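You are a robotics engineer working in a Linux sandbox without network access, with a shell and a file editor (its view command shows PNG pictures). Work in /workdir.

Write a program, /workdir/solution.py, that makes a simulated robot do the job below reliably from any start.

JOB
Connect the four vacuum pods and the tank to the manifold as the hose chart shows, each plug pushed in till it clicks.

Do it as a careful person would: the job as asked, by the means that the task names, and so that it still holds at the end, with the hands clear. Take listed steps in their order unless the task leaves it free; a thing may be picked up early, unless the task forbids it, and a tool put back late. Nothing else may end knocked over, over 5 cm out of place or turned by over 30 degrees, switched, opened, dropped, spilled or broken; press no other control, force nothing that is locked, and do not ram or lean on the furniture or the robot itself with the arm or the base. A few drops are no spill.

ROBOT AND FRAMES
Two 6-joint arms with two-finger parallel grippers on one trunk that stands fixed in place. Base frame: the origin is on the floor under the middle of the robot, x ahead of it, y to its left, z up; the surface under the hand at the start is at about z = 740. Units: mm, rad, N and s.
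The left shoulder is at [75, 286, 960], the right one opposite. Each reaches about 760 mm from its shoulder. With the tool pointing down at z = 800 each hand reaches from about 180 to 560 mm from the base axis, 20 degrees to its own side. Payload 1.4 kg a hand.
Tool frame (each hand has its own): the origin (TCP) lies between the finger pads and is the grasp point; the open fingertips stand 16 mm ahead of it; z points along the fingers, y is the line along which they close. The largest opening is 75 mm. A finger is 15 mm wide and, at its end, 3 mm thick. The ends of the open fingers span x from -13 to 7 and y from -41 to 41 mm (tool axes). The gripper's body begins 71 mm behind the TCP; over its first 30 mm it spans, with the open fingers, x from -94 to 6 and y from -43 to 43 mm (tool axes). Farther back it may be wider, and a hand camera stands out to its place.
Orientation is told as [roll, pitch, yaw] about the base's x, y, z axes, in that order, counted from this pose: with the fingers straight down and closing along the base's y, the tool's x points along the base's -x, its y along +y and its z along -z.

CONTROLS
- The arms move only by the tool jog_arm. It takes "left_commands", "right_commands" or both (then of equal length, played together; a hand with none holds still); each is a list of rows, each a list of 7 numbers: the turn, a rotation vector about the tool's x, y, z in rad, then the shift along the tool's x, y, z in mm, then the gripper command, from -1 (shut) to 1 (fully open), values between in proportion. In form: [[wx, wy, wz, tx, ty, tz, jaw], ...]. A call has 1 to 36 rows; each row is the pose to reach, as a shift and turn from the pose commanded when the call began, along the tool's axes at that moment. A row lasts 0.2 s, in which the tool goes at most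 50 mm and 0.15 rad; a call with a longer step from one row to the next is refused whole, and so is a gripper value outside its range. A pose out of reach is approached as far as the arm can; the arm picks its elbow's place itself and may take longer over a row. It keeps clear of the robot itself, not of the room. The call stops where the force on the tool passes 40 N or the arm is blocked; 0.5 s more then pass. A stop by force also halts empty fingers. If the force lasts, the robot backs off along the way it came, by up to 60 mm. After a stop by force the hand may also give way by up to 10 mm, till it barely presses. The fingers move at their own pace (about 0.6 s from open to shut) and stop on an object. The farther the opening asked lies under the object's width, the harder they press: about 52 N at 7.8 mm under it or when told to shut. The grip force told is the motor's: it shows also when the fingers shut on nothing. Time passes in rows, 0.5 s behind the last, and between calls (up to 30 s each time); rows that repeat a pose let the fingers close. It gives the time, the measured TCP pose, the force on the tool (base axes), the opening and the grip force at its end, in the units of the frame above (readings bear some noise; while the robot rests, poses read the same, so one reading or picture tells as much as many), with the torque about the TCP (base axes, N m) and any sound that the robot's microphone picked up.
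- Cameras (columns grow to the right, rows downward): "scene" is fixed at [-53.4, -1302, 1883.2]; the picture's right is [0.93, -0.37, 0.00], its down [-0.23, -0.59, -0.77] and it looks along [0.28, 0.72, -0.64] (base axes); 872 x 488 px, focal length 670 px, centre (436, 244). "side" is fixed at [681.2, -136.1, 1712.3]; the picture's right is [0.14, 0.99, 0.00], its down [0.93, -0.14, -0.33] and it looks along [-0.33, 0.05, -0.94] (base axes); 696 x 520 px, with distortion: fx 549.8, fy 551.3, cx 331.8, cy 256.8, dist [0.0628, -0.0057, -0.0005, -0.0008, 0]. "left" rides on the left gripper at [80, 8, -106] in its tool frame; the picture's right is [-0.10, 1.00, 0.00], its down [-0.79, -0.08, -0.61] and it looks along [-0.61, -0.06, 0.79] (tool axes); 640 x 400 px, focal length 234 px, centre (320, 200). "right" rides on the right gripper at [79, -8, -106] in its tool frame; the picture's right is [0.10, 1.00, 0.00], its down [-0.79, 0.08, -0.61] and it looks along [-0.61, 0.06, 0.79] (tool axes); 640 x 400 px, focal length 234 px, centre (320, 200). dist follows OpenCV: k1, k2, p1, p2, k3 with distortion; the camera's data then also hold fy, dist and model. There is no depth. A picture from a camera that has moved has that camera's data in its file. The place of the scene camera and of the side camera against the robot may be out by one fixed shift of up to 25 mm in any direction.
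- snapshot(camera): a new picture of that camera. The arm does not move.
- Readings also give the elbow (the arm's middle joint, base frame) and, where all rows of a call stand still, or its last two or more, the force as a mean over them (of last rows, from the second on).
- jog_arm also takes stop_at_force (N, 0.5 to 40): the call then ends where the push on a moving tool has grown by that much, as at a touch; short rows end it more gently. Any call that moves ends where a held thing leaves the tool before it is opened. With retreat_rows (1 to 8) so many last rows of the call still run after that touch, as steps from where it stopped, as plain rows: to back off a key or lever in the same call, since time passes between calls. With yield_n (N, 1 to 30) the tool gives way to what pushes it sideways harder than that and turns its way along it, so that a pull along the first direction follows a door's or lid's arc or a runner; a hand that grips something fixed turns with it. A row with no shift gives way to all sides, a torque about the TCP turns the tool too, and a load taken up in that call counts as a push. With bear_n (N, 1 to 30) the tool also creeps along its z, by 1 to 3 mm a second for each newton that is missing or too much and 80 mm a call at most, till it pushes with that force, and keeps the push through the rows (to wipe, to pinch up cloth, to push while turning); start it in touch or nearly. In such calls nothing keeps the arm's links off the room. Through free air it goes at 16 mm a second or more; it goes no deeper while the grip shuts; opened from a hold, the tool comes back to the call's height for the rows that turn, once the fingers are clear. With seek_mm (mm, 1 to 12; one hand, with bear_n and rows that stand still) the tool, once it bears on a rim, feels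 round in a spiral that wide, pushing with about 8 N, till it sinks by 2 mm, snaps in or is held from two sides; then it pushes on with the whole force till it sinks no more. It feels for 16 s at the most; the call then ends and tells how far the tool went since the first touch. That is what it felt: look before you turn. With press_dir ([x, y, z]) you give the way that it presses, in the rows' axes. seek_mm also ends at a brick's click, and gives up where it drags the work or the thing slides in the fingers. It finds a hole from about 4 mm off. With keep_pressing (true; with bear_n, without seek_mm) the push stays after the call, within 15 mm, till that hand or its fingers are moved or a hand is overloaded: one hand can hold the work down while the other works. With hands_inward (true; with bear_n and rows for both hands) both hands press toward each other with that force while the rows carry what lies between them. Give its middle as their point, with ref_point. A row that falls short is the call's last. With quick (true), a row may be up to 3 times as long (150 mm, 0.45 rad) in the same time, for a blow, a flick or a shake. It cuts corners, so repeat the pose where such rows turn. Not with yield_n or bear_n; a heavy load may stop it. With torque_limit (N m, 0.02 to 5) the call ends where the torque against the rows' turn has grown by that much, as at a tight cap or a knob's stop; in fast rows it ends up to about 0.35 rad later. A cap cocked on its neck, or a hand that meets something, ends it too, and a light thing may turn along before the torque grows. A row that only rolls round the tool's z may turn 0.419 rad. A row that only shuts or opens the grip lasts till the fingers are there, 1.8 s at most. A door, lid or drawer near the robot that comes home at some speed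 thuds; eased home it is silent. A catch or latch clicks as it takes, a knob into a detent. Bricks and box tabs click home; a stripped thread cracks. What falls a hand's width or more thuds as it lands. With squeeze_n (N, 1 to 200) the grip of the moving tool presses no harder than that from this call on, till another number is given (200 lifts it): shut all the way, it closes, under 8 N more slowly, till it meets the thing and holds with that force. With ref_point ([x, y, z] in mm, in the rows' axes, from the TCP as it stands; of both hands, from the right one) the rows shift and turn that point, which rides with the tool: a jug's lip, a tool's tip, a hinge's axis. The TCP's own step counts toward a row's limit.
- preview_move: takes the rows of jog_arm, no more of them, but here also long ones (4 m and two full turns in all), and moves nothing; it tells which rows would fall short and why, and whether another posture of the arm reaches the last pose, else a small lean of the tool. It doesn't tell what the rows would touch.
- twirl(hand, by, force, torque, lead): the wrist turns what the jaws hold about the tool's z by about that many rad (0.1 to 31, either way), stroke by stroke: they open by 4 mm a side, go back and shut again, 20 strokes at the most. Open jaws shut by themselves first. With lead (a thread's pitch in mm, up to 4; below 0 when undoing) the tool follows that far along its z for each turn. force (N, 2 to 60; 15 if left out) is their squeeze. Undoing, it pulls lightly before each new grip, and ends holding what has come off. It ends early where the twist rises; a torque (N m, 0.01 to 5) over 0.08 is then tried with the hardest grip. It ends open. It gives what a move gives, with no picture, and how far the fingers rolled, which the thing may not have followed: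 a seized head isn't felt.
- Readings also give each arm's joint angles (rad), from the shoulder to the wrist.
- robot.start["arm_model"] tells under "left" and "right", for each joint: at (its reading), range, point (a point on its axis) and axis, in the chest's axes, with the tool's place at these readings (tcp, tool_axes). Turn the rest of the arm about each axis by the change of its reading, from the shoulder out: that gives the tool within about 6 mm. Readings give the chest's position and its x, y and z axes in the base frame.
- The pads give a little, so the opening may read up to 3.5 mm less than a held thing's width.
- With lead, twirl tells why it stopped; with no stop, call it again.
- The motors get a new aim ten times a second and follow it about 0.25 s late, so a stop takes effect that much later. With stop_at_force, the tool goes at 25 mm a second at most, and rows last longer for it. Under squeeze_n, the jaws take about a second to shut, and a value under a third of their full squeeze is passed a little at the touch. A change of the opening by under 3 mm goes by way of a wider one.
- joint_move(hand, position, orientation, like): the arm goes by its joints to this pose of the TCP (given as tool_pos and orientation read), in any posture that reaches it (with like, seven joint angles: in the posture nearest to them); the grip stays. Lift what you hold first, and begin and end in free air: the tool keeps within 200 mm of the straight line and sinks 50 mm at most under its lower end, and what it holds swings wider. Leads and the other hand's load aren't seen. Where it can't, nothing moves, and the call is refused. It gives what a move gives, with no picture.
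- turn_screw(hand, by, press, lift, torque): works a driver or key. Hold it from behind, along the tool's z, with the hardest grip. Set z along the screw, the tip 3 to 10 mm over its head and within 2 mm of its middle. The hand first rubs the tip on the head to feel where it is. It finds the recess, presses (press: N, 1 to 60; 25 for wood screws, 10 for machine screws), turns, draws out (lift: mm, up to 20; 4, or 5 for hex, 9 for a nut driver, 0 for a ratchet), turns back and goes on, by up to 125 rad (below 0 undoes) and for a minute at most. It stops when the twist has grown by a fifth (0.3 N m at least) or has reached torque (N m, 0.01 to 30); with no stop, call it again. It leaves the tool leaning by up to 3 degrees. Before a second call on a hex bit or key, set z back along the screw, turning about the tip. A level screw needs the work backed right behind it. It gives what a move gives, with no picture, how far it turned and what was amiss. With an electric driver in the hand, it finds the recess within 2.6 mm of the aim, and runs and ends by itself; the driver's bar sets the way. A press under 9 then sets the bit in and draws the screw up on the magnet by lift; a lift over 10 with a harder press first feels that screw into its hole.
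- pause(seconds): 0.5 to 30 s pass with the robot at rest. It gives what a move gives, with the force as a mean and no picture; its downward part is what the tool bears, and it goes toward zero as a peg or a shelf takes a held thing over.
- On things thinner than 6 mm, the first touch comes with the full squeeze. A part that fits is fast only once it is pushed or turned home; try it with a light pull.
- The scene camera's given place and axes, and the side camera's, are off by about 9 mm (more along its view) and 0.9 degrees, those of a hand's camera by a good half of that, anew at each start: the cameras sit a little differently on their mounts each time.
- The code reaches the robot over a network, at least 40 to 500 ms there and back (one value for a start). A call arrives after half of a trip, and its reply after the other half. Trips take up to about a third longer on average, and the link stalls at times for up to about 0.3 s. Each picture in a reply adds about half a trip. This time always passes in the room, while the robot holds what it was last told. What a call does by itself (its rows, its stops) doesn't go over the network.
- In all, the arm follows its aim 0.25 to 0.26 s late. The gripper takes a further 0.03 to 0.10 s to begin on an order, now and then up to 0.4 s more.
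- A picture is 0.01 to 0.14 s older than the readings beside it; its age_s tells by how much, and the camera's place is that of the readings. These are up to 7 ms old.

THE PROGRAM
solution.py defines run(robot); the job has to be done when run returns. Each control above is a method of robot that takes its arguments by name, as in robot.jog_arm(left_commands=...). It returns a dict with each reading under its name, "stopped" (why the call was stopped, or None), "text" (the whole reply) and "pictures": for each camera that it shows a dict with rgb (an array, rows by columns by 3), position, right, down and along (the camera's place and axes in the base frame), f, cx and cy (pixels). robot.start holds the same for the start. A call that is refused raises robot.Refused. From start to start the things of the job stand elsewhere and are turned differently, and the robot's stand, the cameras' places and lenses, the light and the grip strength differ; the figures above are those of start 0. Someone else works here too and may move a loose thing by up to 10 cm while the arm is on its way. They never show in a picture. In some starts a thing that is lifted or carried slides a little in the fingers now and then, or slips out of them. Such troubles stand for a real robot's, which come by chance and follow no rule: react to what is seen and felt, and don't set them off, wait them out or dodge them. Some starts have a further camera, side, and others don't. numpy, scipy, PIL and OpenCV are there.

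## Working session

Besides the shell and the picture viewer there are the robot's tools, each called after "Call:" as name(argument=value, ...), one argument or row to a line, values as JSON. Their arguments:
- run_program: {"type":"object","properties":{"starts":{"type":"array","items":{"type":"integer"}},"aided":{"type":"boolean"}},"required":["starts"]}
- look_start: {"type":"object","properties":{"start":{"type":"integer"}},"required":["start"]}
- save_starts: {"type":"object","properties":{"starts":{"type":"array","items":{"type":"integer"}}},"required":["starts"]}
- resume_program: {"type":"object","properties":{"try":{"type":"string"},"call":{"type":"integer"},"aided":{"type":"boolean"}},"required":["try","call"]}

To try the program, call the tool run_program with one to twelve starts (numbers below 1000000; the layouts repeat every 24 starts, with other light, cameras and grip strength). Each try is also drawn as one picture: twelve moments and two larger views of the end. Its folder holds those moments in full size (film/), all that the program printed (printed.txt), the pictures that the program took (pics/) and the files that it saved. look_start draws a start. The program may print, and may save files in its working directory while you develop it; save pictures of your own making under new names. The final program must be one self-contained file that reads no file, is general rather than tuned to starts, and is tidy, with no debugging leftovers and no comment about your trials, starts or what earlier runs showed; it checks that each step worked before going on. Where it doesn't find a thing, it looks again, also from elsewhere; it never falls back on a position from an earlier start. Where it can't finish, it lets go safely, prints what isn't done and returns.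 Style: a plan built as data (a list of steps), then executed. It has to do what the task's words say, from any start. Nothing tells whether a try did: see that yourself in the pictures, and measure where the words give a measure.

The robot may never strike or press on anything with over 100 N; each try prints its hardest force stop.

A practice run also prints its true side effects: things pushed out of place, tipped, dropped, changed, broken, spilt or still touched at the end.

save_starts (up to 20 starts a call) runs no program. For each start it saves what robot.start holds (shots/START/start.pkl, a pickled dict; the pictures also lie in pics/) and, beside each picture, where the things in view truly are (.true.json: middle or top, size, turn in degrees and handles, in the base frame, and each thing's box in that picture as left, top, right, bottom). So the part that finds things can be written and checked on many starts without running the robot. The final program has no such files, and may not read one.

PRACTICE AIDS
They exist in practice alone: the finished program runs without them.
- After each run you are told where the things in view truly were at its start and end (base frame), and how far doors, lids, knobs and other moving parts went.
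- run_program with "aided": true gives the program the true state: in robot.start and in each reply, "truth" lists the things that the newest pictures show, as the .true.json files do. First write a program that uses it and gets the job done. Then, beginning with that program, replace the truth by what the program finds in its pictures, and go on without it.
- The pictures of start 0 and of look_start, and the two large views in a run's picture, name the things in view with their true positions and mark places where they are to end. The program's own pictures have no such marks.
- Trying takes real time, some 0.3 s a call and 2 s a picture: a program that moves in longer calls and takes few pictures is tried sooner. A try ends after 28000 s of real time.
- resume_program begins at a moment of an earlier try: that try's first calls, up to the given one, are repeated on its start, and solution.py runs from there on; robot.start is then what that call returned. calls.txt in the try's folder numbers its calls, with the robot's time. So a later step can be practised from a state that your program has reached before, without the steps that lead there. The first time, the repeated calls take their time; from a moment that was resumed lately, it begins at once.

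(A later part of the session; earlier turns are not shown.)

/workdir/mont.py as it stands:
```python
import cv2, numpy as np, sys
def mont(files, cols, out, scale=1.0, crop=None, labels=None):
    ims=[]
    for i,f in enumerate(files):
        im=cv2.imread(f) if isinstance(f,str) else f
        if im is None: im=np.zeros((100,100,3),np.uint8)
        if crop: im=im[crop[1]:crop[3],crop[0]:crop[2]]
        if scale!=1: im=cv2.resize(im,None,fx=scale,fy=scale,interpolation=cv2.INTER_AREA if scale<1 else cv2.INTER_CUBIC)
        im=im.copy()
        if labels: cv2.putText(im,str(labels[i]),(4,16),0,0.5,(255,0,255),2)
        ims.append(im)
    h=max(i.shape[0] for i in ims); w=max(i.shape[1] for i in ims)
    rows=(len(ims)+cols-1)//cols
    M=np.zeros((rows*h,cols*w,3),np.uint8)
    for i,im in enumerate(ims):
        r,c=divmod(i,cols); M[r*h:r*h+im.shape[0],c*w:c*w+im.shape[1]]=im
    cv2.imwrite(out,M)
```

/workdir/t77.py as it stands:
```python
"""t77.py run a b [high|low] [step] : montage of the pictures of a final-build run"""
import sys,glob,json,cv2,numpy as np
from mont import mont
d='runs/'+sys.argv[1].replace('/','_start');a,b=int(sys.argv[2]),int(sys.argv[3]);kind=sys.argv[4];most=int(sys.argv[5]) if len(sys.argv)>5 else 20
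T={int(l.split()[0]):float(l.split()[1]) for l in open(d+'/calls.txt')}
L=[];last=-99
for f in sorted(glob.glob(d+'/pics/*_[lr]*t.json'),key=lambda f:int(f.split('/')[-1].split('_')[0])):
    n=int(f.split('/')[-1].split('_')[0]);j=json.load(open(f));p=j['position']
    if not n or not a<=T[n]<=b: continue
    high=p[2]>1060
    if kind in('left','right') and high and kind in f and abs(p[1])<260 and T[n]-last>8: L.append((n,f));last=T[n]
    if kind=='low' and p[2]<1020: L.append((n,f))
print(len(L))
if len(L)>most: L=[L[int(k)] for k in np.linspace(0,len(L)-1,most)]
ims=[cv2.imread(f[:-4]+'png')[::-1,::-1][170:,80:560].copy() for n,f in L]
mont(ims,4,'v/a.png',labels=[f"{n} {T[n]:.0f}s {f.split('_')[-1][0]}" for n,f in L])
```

View /workdir/v/a.png

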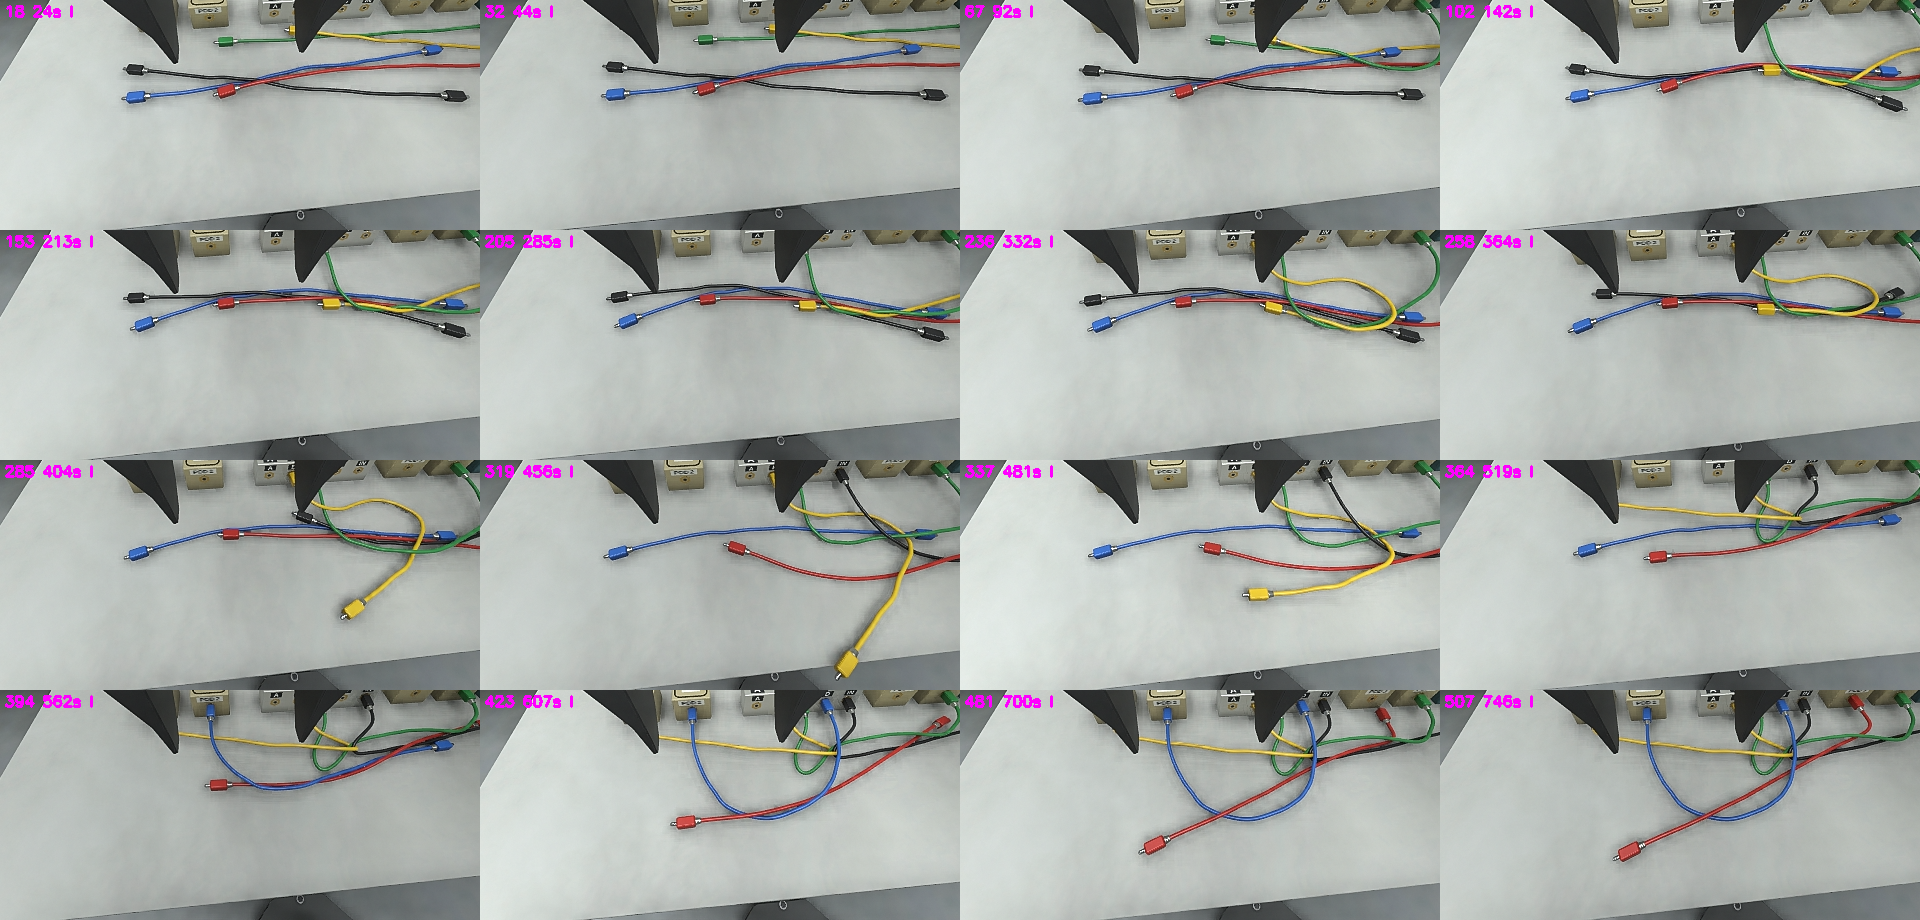

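View /workdir/runs/043_start557/film.png

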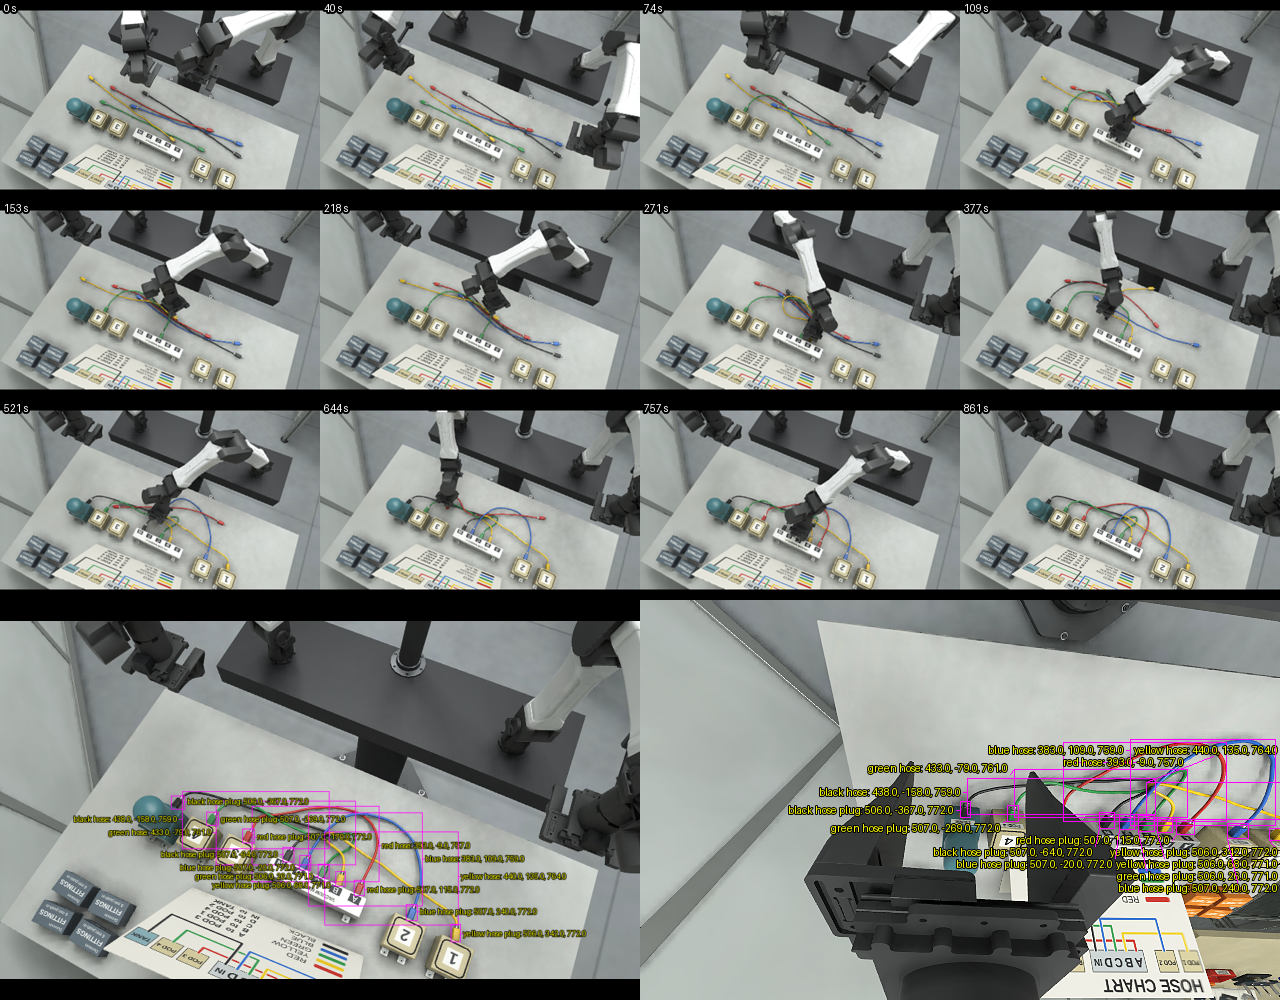

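Call:
run_program(
  starts=[588,589,590,591,592,593,594,595,596,597,598,599],
  aided=false,
)

```text
start 588: the program ran to its end; ended at 632 s after 442 calls; force stops 0; side effects: none; picture: runs/044_start588/film.png
truly, at the start (base frame, mm): red hose middle [340.0, -79.0, 744.0]; red hose plug middle [333.0, 183.0, 747.0], turned 106.0 degrees; red hose plug middle [337.0, -340.0, 747.0], turned 88.0 degrees; yellow hose middle [220.0, -78.0, 744.0]; yellow hose plug middle [199.0, 183.0, 747.0], turned 18.0 degrees; yellow hose plug middle [241.0, -339.0, 747.0], turned 152.0 degrees; green hose middle [427.0, -51.0, 744.0]; green hose plug middle [426.0, 211.0, 747.0], turned 130.0 degrees; green hose plug middle [429.0, -312.0, 747.0], turned 61.0 degrees; blue hose middle [361.0, 46.0, 744.0]; blue hose plug middle [353.0, 307.0, 747.0], turned 171.0 degrees; blue hose plug middle [354.0, -215.0, 747.0], turned 158.0 degrees; black hose middle [287.0, 74.0, 744.0]; black hose plug middle [265.0, 335.0, 747.0], turned 133.0 degrees; black hose plug middle [310.0, -187.0, 747.0], turned 67.0 degrees
truly, at the end (base frame, mm): red hose middle [337.0, -27.0, 754.0]; red hose plug middle [457.0, 115.0, 771.0], turned -30.0 degrees; red hose plug middle [457.0, -170.0, 771.0], turned 169.0 degrees; yellow hose middle [335.0, 208.0, 756.0]; yellow hose plug middle [457.0, 345.0, 772.0], turned 21.0 degrees; yellow hose plug middle [456.0, 70.0, 771.0], turned -150.0 degrees; green hose middle [339.0, -123.0, 756.0]; green hose plug middle [457.0, 25.0, 772.0], turned 76.0 degrees; green hose plug middle [456.0, -269.0, 772.0], turned 105.0 degrees; blue hose middle [334.0, 111.0, 755.0]; blue hose plug middle [457.0, 240.0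, 772.0], turned 84.0 degrees; blue hose plug middle [457.0, -20.0, 772.0], turned -170.0 degrees; black hose middle [341.0, -216.0, 757.0]; black hose plug middle [457.0, -65.0, 772.0], turned 18.0 degrees; black hose plug middle [457.0, -370.0, 772.0], turned -151.0 degrees

start 589: the program ran to its end; ended at 630 s after 462 calls; force stops 0; side effects: none; picture: runs/044_start589/film.png
truly, at the start (base frame, mm): red hose middle [369.0, -202.0, 744.0]; red hose plug middle [376.0, 60.0, 747.0], turned 71.0 degrees; red hose plug middle [357.0, -463.0, 747.0], turned 66.0 degrees; yellow hose middle [295.0, -142.0, 746.0]; yellow hose plug middle [341.0, 115.0, 748.0], turned -105.0 degrees; yellow hose plug middle [285.0, -402.0, 747.0], turned 116.0 degrees; green hose middle [436.0, -41.0, 744.0]; green hose plug middle [383.0, 214.0, 747.0], turned 96.0 degrees; green hose plug middle [476.0, -299.0, 747.0], turned 67.0 degrees; blue hose middle [432.0, -84.0, 746.0]; blue hose plug middle [436.0, 178.0, 747.0], turned -163.0 degrees; blue hose plug middle [420.0, -345.0, 747.0], turned 83.0 degrees; black hose middle [291.0, -66.0, 745.0]; black hose plug middle [262.0, 191.0, 747.0], turned 96.0 degrees; black hose plug middle [256.0, -321.0, 748.0], turned -110.0 degrees; hose chart middle [753.0, -158.0, 873.0], turned -95.0 degrees
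truly, at the end (base frame, mm): red hose middle [388.0, -126.0, 753.0]; red hose plug middle [507.0, 15.0, 771.0], turned -4.0 degrees; red hose plug middle [506.0, -269.0, 772.0], turned 100.0 degrees; yellow hose middle [410.0, 87.0, 768.0]; yellow hose plug middle [507.0, 245.0, 772.0], turned 73.0 degrees; yellow hose plug middle [507.0, -30.0, 772.0], turned -79.0 degrees; green hose middle [389.0, -219.0, 754.0]; green hose plug middle [507.0, -75.0, 772.0], turned -34.0 degrees; green hose plug middle [507.0, -370.0, 771.0], turned 172.0 degrees; blue hose middle [384.0, 5.0, 755.0]; blue hose plug middle [507.0, 140.0, 772.0], turned 66.0 degrees; blue hose plug middle [507.0, -120.0, 772.0], turned -171.0 degrees; black hose middle [391.0, -313.0, 757.0]; black hose plug middle [507.0, -165.0, 772.0], turned -86.0 degrees; black hose plug middle [507.0, -470.0, 772.0], turned -112.0 degrees

start 590: the program ran to its end; ended at 508 s after 383 calls; force stops 0; side effects: none; picture: runs/044_start590/film.png
truly, at the start (base frame, mm): red hose middle [389.0, -106.0, 746.0]; red hose plug middle [458.0, 146.0, 748.0], turned -107.0 degrees; red hose plug middle [333.0, -362.0, 747.0], turned 82.0 degrees; yellow hose middle [273.0, -38.0, 744.0]; yellow hose plug middle [267.0, 224.0, 747.0], turned 15.0 degrees; yellow hose plug middle [280.0, -300.0, 747.0], turned 149.0 degrees; green hose middle [421.0, 10.0, 744.0]; green hose plug middle [408.0, 271.0, 747.0], turned 91.0 degrees; green hose plug middle [405.0, -250.0, 747.0], turned 53.0 degrees; blue hose middle [354.0, 82.0, 744.0]; blue hose plug middle [339.0, 343.0, 747.0], turned 82.0 degrees; blue hose plug middle [386.0, -177.0, 748.0], turned -80.0 degrees; black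 hose middle [402.0, 136.0, 754.0]; black hose plug middle [367.0, 390.0, 747.0], turned 168.0 degrees; black hose plug middle [506.0, -85.0, 811.0], turned 90.0 degrees
truly, at the end (base frame, mm): red hose middle [360.0, 26.0, 762.0]; red hose plug middle [457.0, 165.0, 772.0], turned 16.0 degrees; red hose plug middle [457.0, -120.0, 772.0], turned 89.0 degrees; yellow hose middle [336.0, 258.0, 756.0]; yellow hose plug middle [457.0, 395.0, 772.0], turned 18.0 degrees; yellow hose plug middle [457.0, 120.0, 772.0], turned -101.0 degrees; green hose middle [349.0, -50.0, 754.0]; green hose plug middle [456.0, 76.0, 772.0], turned 21.0 degrees; green hose plug middle [457.0, -220.0, 772.0], turned 136.0 degrees; blue hose middle [343.0, 133.0, 759.0]; blue hose plug middle [457.0, 290.0, 772.0], turned 74.0 degrees; blue hose plug middle [457.0, 29.0, 772.0], turned -82.0 degrees; black hose middle [357.0, -138.0, 768.0]; black hose plug middle [457.0, -14.0, 772.0], turned 60.0 degrees; black hose plug middle [457.0, -320.0, 772.0], turned -99.0 degrees

start 591: the program ran to its end; ended at 610 s after 432 calls; force stops 1, the hardest at 40 N; side effects: none; picture: runs/044_start591/film.png
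truly, at the start (base frame, mm): red hose middle [418.0, -134.0, 744.0]; red hose plug middle [400.0, 127.0, 747.0], turned 66.0 degrees; red hose plug middle [437.0, -395.0, 747.0], turned 86.0 degrees; yellow hose middle [328.0, -149.0, 744.0]; yellow hose plug middle [310.0, 112.0, 747.0], turned 17.0 degrees; yellow hose plug middle [345.0, -411.0, 747.0], turned 151.0 degrees; green hose middle [479.0, -99.0, 744.0]; green hose plug middle [477.0, 162.0, 747.0], turned 128.0 degrees; green hose plug middle [484.0, -360.0, 747.0], turned 123.0 degrees; blue hose middle [432.0, 35.0, 746.0]; blue hose plug middle [446.0, 296.0, 747.0], turned 94.0 degrees; blue hose plug middle [441.0, -226.0, 747.0], turned 99.0 degrees; black hose middle [419.0, 140.0, 744.0]; black hose plug middle [361.0, 394.0, 747.0], turned 129.0 degrees; black hose plug middle [502.0, -106.0, 748.0], turned -64.0 degrees
truly, at the end (base frame, mm): red hose middle [388.0, -34.0, 754.0]; red hose plug middle [507.0, 115.0, 772.0], turned 48.0 degrees; red hose plug middle [507.0, -170.0, 772.0], turned -175.0 degrees; yellow hose middle [385.0, 208.0, 757.0]; yellow hose plug middle [507.0, 345.0, 772.0], turned 42.0 degrees; yellow hose plug middle [507.0, 70.0, 772.0], turned -118.0 degrees; green hose middle [394.0, -120.0, 757.0]; green hose plug middle [507.0, 25.0, 772.0], turned -105.0 degrees; green hose plug middle [507.0, -270.0, 772.0], turned -80.0 degrees; blue hose middle [384.0, 112.0, 754.0]; blue hose plug middle [506.0, 239.0, 772.0], turned 71.0 degrees; blue hose plug middle [507.0, -20.0, 772.0], turned 104.0 degrees; black hose middle [391.0, -218.0, 758.0]; black hose plug middle [507.0, -65.0, 772.0], turned 68.0 degrees; black hose plug middle [507.0, -370.0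, 772.0], turned -93.0 degrees

start 592: the program ran to its end; ended at 511 s after 383 calls; force stops 0; side effects: none; picture: runs/044_start592/film.png
truly, at the start (base frame, mm): red hose middle [393.0, -181.0, 745.0]; red hose plug middle [351.0, 74.0, 748.0], turned -71.0 degrees; red hose plug middle [391.0, -441.0, 747.0], turned 88.0 degrees; yellow hose middle [252.0, -171.0, 744.0]; yellow hose plug middle [242.0, 91.0, 747.0], turned 47.0 degrees; yellow hose plug middle [260.0, -432.0, 747.0], turned 97.0 degrees; green hose middle [421.0, -94.0, 744.0]; green hose plug middle [439.0, 167.0, 747.0], turned 87.0 degrees; green hose plug middle [407.0, -355.0, 747.0], turned 76.0 degrees; blue hose middle [393.0, 45.0, 744.0]; blue hose plug middle [436.0, 303.0, 747.0], turned 107.0 degrees; blue hose plug middle [350.0, -212.0, 747.0], turned 101.0 degrees; black hose middle [266.0, -80.0, 744.0]; black hose plug middle [258.0, 182.0, 747.0], turned 100.0 degrees; black hose plug middle [274.0, -342.0, 747.0], turned 86.0 degrees; hose chart middle [670.0, -53.0, 873.0], turned -94.0 degrees
truly, at the end (base frame, mm): red hose middle [338.0, -78.0, 755.0]; red hose plug middle [457.0, 65.0, 772.0], turned -60.0 degrees; red hose plug middle [457.0, -220.0, 772.0], turned 176.0 degrees; yellow hose middle [335.0, 159.0, 756.0]; yellow hose plug middle [457.0, 295.0, 772.0], turned 55.0 degrees; yellow hose plug middle [456.0, 21.0, 771.0], turned -180.0 degrees; green hose middle [340.0, -172.0, 756.0]; green hose plug middle [457.0, -25.0, 772.0], turned 47.0 degrees; green hose plug middle [457.0, -320.0, 772.0], turned -103.0 degrees; blue hose middle [334.0, 60.0, 755.0]; blue hose plug middle [457.0, 190.0, 772.0], turned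 84.0 degrees; blue hose plug middle [457.0, -70.0, 772.0], turned -101.0 degrees; black hose middle [341.0, -267.0, 758.0]; black hose plug middle [457.0, -115.0, 772.0], turned 93.0 degrees; black hose plug middle [457.0, -420.0, 772.0], turned -111.0 degrees

start 593: the program ran to its end; ended at 581 s after 448 calls; force stops 0; side effects: none; picture: runs/044_start593/film.png
truly, at the start (base frame, mm): red hose middle [378.0, -8.0, 744.0]; red hose plug middle [438.0, 246.0, 747.0], turned 122.0 degrees; red hose plug middle [319.0, -263.0, 747.0], turned 140.0 degrees; yellow hose middle [286.0, -233.0, 744.0]; yellow hose plug middle [303.0, 28.0, 747.0], turned 72.0 degrees; yellow hose plug middle [274.0, -494.0, 747.0], turned 115.0 degrees; green hose middle [412.0, -167.0, 744.0]; green hose plug middle [434.0, 94.0, 747.0], turned 118.0 degrees; green hose plug middle [391.0, -428.0, 747.0], turned 62.0 degrees; blue hose middle [366.0, -15.0, 746.0]; blue hose plug middle [346.0, 245.0, 747.0], turned 64.0 degrees; blue hose plug middle [388.0, -276.0, 747.0], turned 109.0 degrees; black hose middle [264.0, -102.0, 746.0]; black hose plug middle [251.0, 159.0, 747.0], turned 124.0 degrees; black hose plug middle [307.0, -360.0, 748.0], turned -77.0 degrees; hose chart middle [694.0, -159.0, 873.0], turned -81.0 degrees
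truly, at the end (base frame, mm): red hose middle [338.0, -125.0, 753.0]; red hose plug middle [456.0, 15.0, 771.0], turned 42.0 degrees; red hose plug middle [457.0, -270.0, 772.0], turned -140.0 degrees; yellow hose middle [336.0, 108.0, 756.0]; yellow hose plug middle [457.0, 245.0, 772.0], turned 82.0 degrees; yellow hose plug middle [457.0, -30.0, 772.0], turned -117.0 degrees; green hose middle [340.0, -222.0, 757.0]; green hose plug middle [457.0, -75.0, 772.0], turned 21.0 degrees; green hose plug middle [457.0, -370.0, 772.0], turned -106.0 degrees; blue hose middle [334.0, 6.0, 754.0]; blue hose plug middle [457.0, 140.0, 772.0], turned 60.0 degrees; blue hose plug middle [457.0, -120.0, 771.0], turned 172.0 degrees; black hose middle [341.0, -317.0, 756.0]; black hose plug middle [457.0, -165.0, 772.0], turned 64.0 degrees; black hose plug middle [457.0, -470.0, 772.0], turned -135.0 degrees

start 594: the program ran to its end; ended at 768 s after 454 calls; force stops 0; side effects: none; picture: runs/044_start594/film.png
truly, at the start (base frame, mm): red hose middle [335.0, -54.0, 745.0]; red hose plug middle [294.0, 200.0, 748.0], turned -179.0 degrees; red hose plug middle [451.0, -281.0, 751.0], turned 39.0 degrees; yellow hose middle [267.0, -128.0, 744.0]; yellow hose plug middle [249.0, 133.0, 747.0], turned 17.0 degrees; yellow hose plug middle [284.0, -390.0, 747.0], turned 151.0 degrees; green hose middle [466.0, -174.0, 744.0]; green hose plug middle [451.0, 87.0, 747.0], turned 118.0 degrees; green hose plug middle [486.0, -434.0, 747.0], turned 106.0 degrees; blue hose middle [428.0, -37.0, 746.0]; blue hose plug middle [418.0, 218.0, 747.0], turned 41.0 degrees; blue hose plug middle [506.0, -284.0, 748.0], turned -69.0 degrees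; black hose middle [373.0, -191.0, 746.0]; black hose plug middle [350.0, 69.0, 747.0], turned 102.0 degrees; black hose plug middle [399.0, -451.0, 747.0], turned 90.0 degrees; hose chart middle [763.0, -164.0, 873.0], turned -81.0 degrees
truly, at the end (base frame, mm): red hose middle [388.0, -126.0, 755.0]; red hose plug middle [507.0, 15.0, 772.0], turned 90.0 degrees; red hose plug middle [507.0, -270.0, 772.0], turned 90.0 degrees; yellow hose middle [385.0, 108.0, 756.0]; yellow hose plug middle [507.0, 245.0, 772.0], turned 49.0 degrees; yellow hose plug middle [506.0, -29.0, 771.0], turned 154.0 degrees; green hose middle [389.0, -222.0, 756.0]; green hose plug middle [507.0, -75.0, 772.0], turned -5.0 degrees; green hose plug middle [507.0, -370.0, 772.0], turned 99.0 degrees; blue hose middle [404.0, -30.0, 759.0]; blue hose plug middle [507.0, 140.0, 772.0], turned 87.0 degrees; blue hose plug middle [506.0, -121.0, 772.0], turned -161.0 degrees; black hose middle [397.0, -301.0, 758.0]; black hose plug middle [507.0, -165.0, 772.0], turned -128.0 degrees; black hose plug middle [507.0, -470.0, 771.0], turned -113.0 degrees

start 595: the program ran to its end; ended at 619 s after 421 calls; force stops 1, the hardest at 40 N; side effects: none; picture: runs/044_start595/film.png
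truly, at the start (base frame, mm): red hose middle [332.0, -83.0, 744.0]; red hose plug middle [335.0, 179.0, 747.0], turned 91.0 degrees; red hose plug middle [330.0, -345.0, 747.0], turned 85.0 degrees; yellow hose middle [227.0, -100.0, 744.0]; yellow hose plug middle [217.0, 161.0, 747.0], turned 15.0 degrees; yellow hose plug middle [236.0, -362.0, 747.0], turned 150.0 degrees; green hose middle [415.0, -104.0, 746.0]; green hose plug middle [385.0, 155.0, 747.0], turned -64.0 degrees; green hose plug middle [415.0, -365.0, 747.0], turned 60.0 degrees; blue hose middle [374.0, -60.0, 744.0]; blue hose plug middle [373.0, 202.0, 747.0], turned 95.0 degrees; blue hose plug middle [375.0, -322.0, 747.0], turned 101.0 degrees; black hose middle [418.0, 8.0, 744.0]; black hose plug middle [434.0, 269.0, 747.0], turned 155.0 degrees; black hose plug middle [389.0, -251.0, 747.0], turned 95.0 degrees
truly, at the end (base frame, mm): red hose middle [339.0, -133.0, 755.0]; red hose plug middle [457.0, 15.0, 772.0], turned -21.0 degrees; red hose plug middle [457.0, -270.0, 772.0], turned 87.0 degrees; yellow hose middle [336.0, 108.0, 756.0]; yellow hose plug middle [457.0, 245.0, 772.0], turned 83.0 degrees; yellow hose plug middle [457.0, -30.0, 772.0], turned -103.0 degrees; green hose middle [350.0, -198.0, 763.0]; green hose plug middle [457.0, -75.0, 772.0], turned 87.0 degrees; green hose plug middle [457.0, -370.0, 772.0], turned 179.0 degrees; blue hose middle [343.0, -15.0, 755.0]; blue hose plug middle [457.0, 140.0, 772.0], turned 84.0 degrees; blue hose plug middle [457.0, -121.0, 772.0], turned 45.0 degrees; black hose middle [357.0, -285.0, 761.0]; black hose plug middle [457.0, -164.0, 772.0], turned -66.0 degrees; black hose plug middle [456.0, -469.0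, 772.0], turned -114.0 degrees

start 596: the program ran to its end; ended at 650 s after 452 calls; force stops 1, the hardest at 40 N; side effects: none; picture: runs/044_start596/film.png
truly, at the start (base frame, mm): red hose middle [393.0, 18.0, 744.0]; red hose plug middle [452.0, 268.0, 748.0], turned -114.0 degrees; red hose plug middle [386.0, -242.0, 747.0], turned 79.0 degrees; yellow hose middle [249.0, -11.0, 744.0]; yellow hose plug middle [245.0, 251.0, 747.0], turned 14.0 degrees; yellow hose plug middle [254.0, -273.0, 747.0], turned 148.0 degrees; green hose middle [372.0, 94.0, 746.0]; green hose plug middle [358.0, 353.0, 747.0], turned 149.0 degrees; green hose plug middle [426.0, -161.0, 747.0], turned -80.0 degrees; blue hose middle [435.0, 177.0, 744.0]; blue hose plug middle [442.0, 438.0, 747.0], turned 55.0 degrees; blue hose plug middle [435.0, -85.0, 747.0], turned 86.0 degrees; black hose middle [326.0, 169.0, 744.0]; black hose plug middle [364.0, 428.0, 747.0], turned 42.0 degrees; black hose plug middle [293.0, -90.0, 747.0], turned 74.0 degrees
truly, at the end (base frame, mm): red hose middle [347.0, 48.0, 756.0]; red hose plug middle [457.0, 215.0, 771.0], turned 43.0 degrees; red hose plug middle [457.0, -70.0, 772.0], turned 95.0 degrees; yellow hose middle [336.0, 306.0, 754.0]; yellow hose plug middle [456.0, 445.0, 771.0], turned 20.0 degrees; yellow hose plug middle [456.0, 169.0, 772.0], turned -97.0 degrees; green hose middle [344.0, -3.0, 755.0]; green hose plug middle [457.0, 125.0, 772.0], turned 85.0 degrees; green hose plug middle [456.0, -170.0, 771.0], turned 145.0 degrees; blue hose middle [338.0, 197.0, 755.0]; blue hose plug middle [457.0, 340.0, 772.0], turned 90.0 degrees; blue hose plug middle [457.0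, 80.0, 772.0], turned 90.0 degrees; black hose middle [341.0, -117.0, 757.0]; black hose plug middle [457.0, 35.0, 772.0], turned -30.0 degrees; black hose plug middle [456.0, -270.0, 771.0], turned 173.0 degrees

start 597: the program ran to its end; ended at 518 s after 365 calls; force stops 0; side effects: none; picture: runs/044_start597/film.png
truly, at the start (base frame, mm): red hose middle [395.0, -113.0, 744.0]; red hose plug middle [399.0, 148.0, 747.0], turned 79.0 degrees; red hose plug middle [406.0, -374.0, 747.0], turned 90.0 degrees; yellow hose middle [284.0, -83.0, 744.0]; yellow hose plug middle [317.0, 177.0, 747.0], turned 6.0 degrees; yellow hose plug middle [250.0, -342.0, 747.0], turned 140.0 degrees; green hose middle [440.0, -87.0, 745.0]; green hose plug middle [457.0, 174.0, 748.0], turned -98.0 degrees; green hose plug middle [453.0, -347.0, 747.0], turned 70.0 degrees; blue hose middle [461.0, 11.0, 744.0]; blue hose plug middle [428.0, 269.0, 747.0], turned 39.0 degrees; blue hose plug middle [491.0, -247.0, 747.0], turned 96.0 degrees; black hose middle [353.0, -46.0, 744.0]; black hose plug middle [362.0, 216.0, 747.0], turned 87.0 degrees; black hose plug middle [344.0, -307.0, 747.0], turned 69.0 degrees; hose chart middle [723.0, -120.0, 873.0], turned -91.0 degrees
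truly, at the end (base frame, mm): red hose middle [388.0, -82.0, 755.0]; red hose plug middle [506.0, 65.0, 771.0], turned 41.0 degrees; red hose plug middle [507.0, -220.0, 772.0], turned -107.0 degrees; yellow hose middle [385.0, 158.0, 756.0]; yellow hose plug middle [507.0, 295.0, 772.0], turned 66.0 degrees; yellow hose plug middle [506.0, 20.0, 771.0], turned -139.0 degrees; green hose middle [390.0, -170.0, 757.0]; green hose plug middle [507.0, -25.0, 772.0], turned -78.0 degrees; green hose plug middle [507.0, -320.0, 772.0], turned -97.0 degrees; blue hose middle [384.0, 59.0, 754.0]; blue hose plug middle [506.0, 190.0, 771.0], turned 57.0 degrees; blue hose plug middle [507.0, -70.0, 772.0], turned 92.0 degrees; black hose middle [391.0, -266.0, 757.0]; black hose plug middle [507.0, -115.0, 772.0], turned -56.0 degrees; black hose plug middle [507.0, -420.0, 771.0], turned -160.0 degrees

start 598: the program ran to its end; ended at 646 s after 412 calls; force stops 0; side effects: none; picture: runs/044_start598/film.png
truly, at the start (base frame, mm): red hose middle [322.0, -102.0, 745.0]; red hose plug middle [353.0, 157.0, 747.0], turned 98.0 degrees; red hose plug middle [267.0, -356.0, 748.0], turned -112.0 degrees; yellow hose middle [288.0, -175.0, 744.0]; yellow hose plug middle [262.0, 85.0, 747.0], turned 62.0 degrees; yellow hose plug middle [318.0, -435.0, 747.0], turned 135.0 degrees; green hose middle [427.0, -53.0, 745.0]; green hose plug middle [385.0, 204.0, 748.0], turned -72.0 degrees; green hose plug middle [441.0, -314.0, 747.0], turned 40.0 degrees; blue hose middle [405.0, 81.0, 744.0]; blue hose plug middle [450.0, 339.0, 747.0], turned -145.0 degrees; blue hose plug middle [365.0, -177.0, 747.0], turned 99.0 degrees;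 black hose middle [312.0, 56.0, 745.0]; black hose plug middle [354.0, 314.0, 747.0], turned 93.0 degrees; black hose plug middle [239.0, -193.0, 748.0], turned -117.0 degrees; hose chart middle [699.0, -74.0, 873.0], turned -84.0 degrees
truly, at the end (base frame, mm): red hose middle [337.0, -78.0, 756.0]; red hose plug middle [457.0, 65.0, 772.0], turned -53.0 degrees; red hose plug middle [457.0, -220.0, 772.0], turned 123.0 degrees; yellow hose middle [335.0, 158.0, 757.0]; yellow hose plug middle [457.0, 295.0, 772.0], turned 77.0 degrees; yellow hose plug middle [457.0, 20.0, 772.0], turned -99.0 degrees; green hose middle [340.0, -169.0, 755.0]; green hose plug middle [457.0, -25.0, 772.0], turned -2.0 degrees; green hose plug middle [457.0, -320.0, 772.0], turned -122.0 degrees; blue hose middle [334.0, 60.0, 753.0]; blue hose plug middle [457.0, 190.0, 772.0], turned 84.0 degrees; blue hose plug middle [457.0, -70.0, 772.0], turned -172.0 degrees; black hose middle [341.0, -266.0, 756.0]; black hose plug middle [457.0, -115.0, 772.0], turned -3.0 degrees; black hose plug middle [456.0, -420.0, 771.0], turned -161.0 degrees

start 599: the program ran to its end; ended at 1050 s after 644 calls; force stops 1, the hardest at 40 N; side effects: none; picture: runs/044_start599/film.png
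truly, at the start (base frame, mm): red hose middle [288.0, -16.0, 744.0]; red hose plug middle [261.0, 244.0, 747.0], turned 98.0 degrees; red hose plug middle [315.0, -277.0, 747.0], turned 91.0 degrees; yellow hose middle [200.0, 57.0, 744.0]; yellow hose plug middle [213.0, 318.0, 747.0], turned 10.0 degrees; yellow hose plug middle [186.0, -205.0, 747.0], turned 144.0 degrees; green hose middle [378.0, 106.0, 744.0]; green hose plug middle [370.0, 368.0, 747.0], turned 132.0 degrees; green hose plug middle [386.0, -156.0, 747.0], turned 62.0 degrees; blue hose middle [312.0, 212.0, 744.0]; blue hose plug middle [300.0, 473.0, 747.0], turned 54.0 degrees; blue hose plug middle [324.0, -50.0, 747.0], turned 118.0 degrees; black hose middle [236.0, 172.0, 744.0]; black hose plug middle [225.0, 434.0, 747.0], turned 130.0 degrees; black hose plug middle [247.0, -89.0, 747.0], turned 65.0 degrees; hose chart middle [634.0, 139.0, 873.0], turned -83.0 degrees
truly, at the end (base frame, mm): red hose middle [292.0, 64.0, 754.0]; red hose plug middle [407.0, 215.0, 772.0], turned 80.0 degrees; red hose plug middle [406.0, -70.0, 771.0], turned -175.0 degrees; yellow hose middle [285.0, 310.0, 755.0]; yellow hose plug middle [406.0, 445.0, 771.0], turned -16.0 degrees; yellow hose plug middle [406.0, 170.0, 771.0], turned -145.0 degrees; green hose middle [289.0, -24.0, 755.0]; green hose plug middle [406.0, 125.0, 771.0], turned 39.0 degrees; green hose plug middle [407.0, -170.0, 772.0], turned 145.0 degrees; blue hose middle [283.0, 213.0, 754.0]; blue hose plug middle [406.0, 340.0, 771.0], turned 38.0 degrees; blue hose plug middle [406.0, 80.0, 771.0], turned 161.0 degrees; black hose middle [294.0, -120.0, 758.0]; black hose plug middle [407.0, 35.0, 772.0], turned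 88.0 degrees; black hose plug middle [407.0, -270.0, 771.0], turned -146.0 degrees
```

```bash
cd /workdir; cat runs/044_*/printed.txt; cmp solution.py runs/044_start599/solution.py && cmp solution.py runs/043_start552/solution.py && echo same
python - <<'E'
import glob,cv2,json,numpy as np
from mont import mont
D=sorted(glob.glob('runs/04[34]_*'))
ims=[cv2.resize(cv2.imread(d+'/film.png')[620:980,:640],None,fx=.75,fy=.75,interpolation=cv2.INTER_AREA) for d in D]
mont(ims,4,'v/b.png',labels=[d[-3:] for d in D])
E
python t77.py 043/561 0 2200 left 16; cp v/a.png v/c.png; python t77.py 043/553 0 2200 left 16; python -c "
import cv2,numpy as np
cv2.imwrite('v/c.png',np.vstack([cv2.imread('v/c.png'),cv2.imread('v/a.png')]))"; python t77.py 044/599 0 2200 left 24
```

```text
same
17
17
24
```

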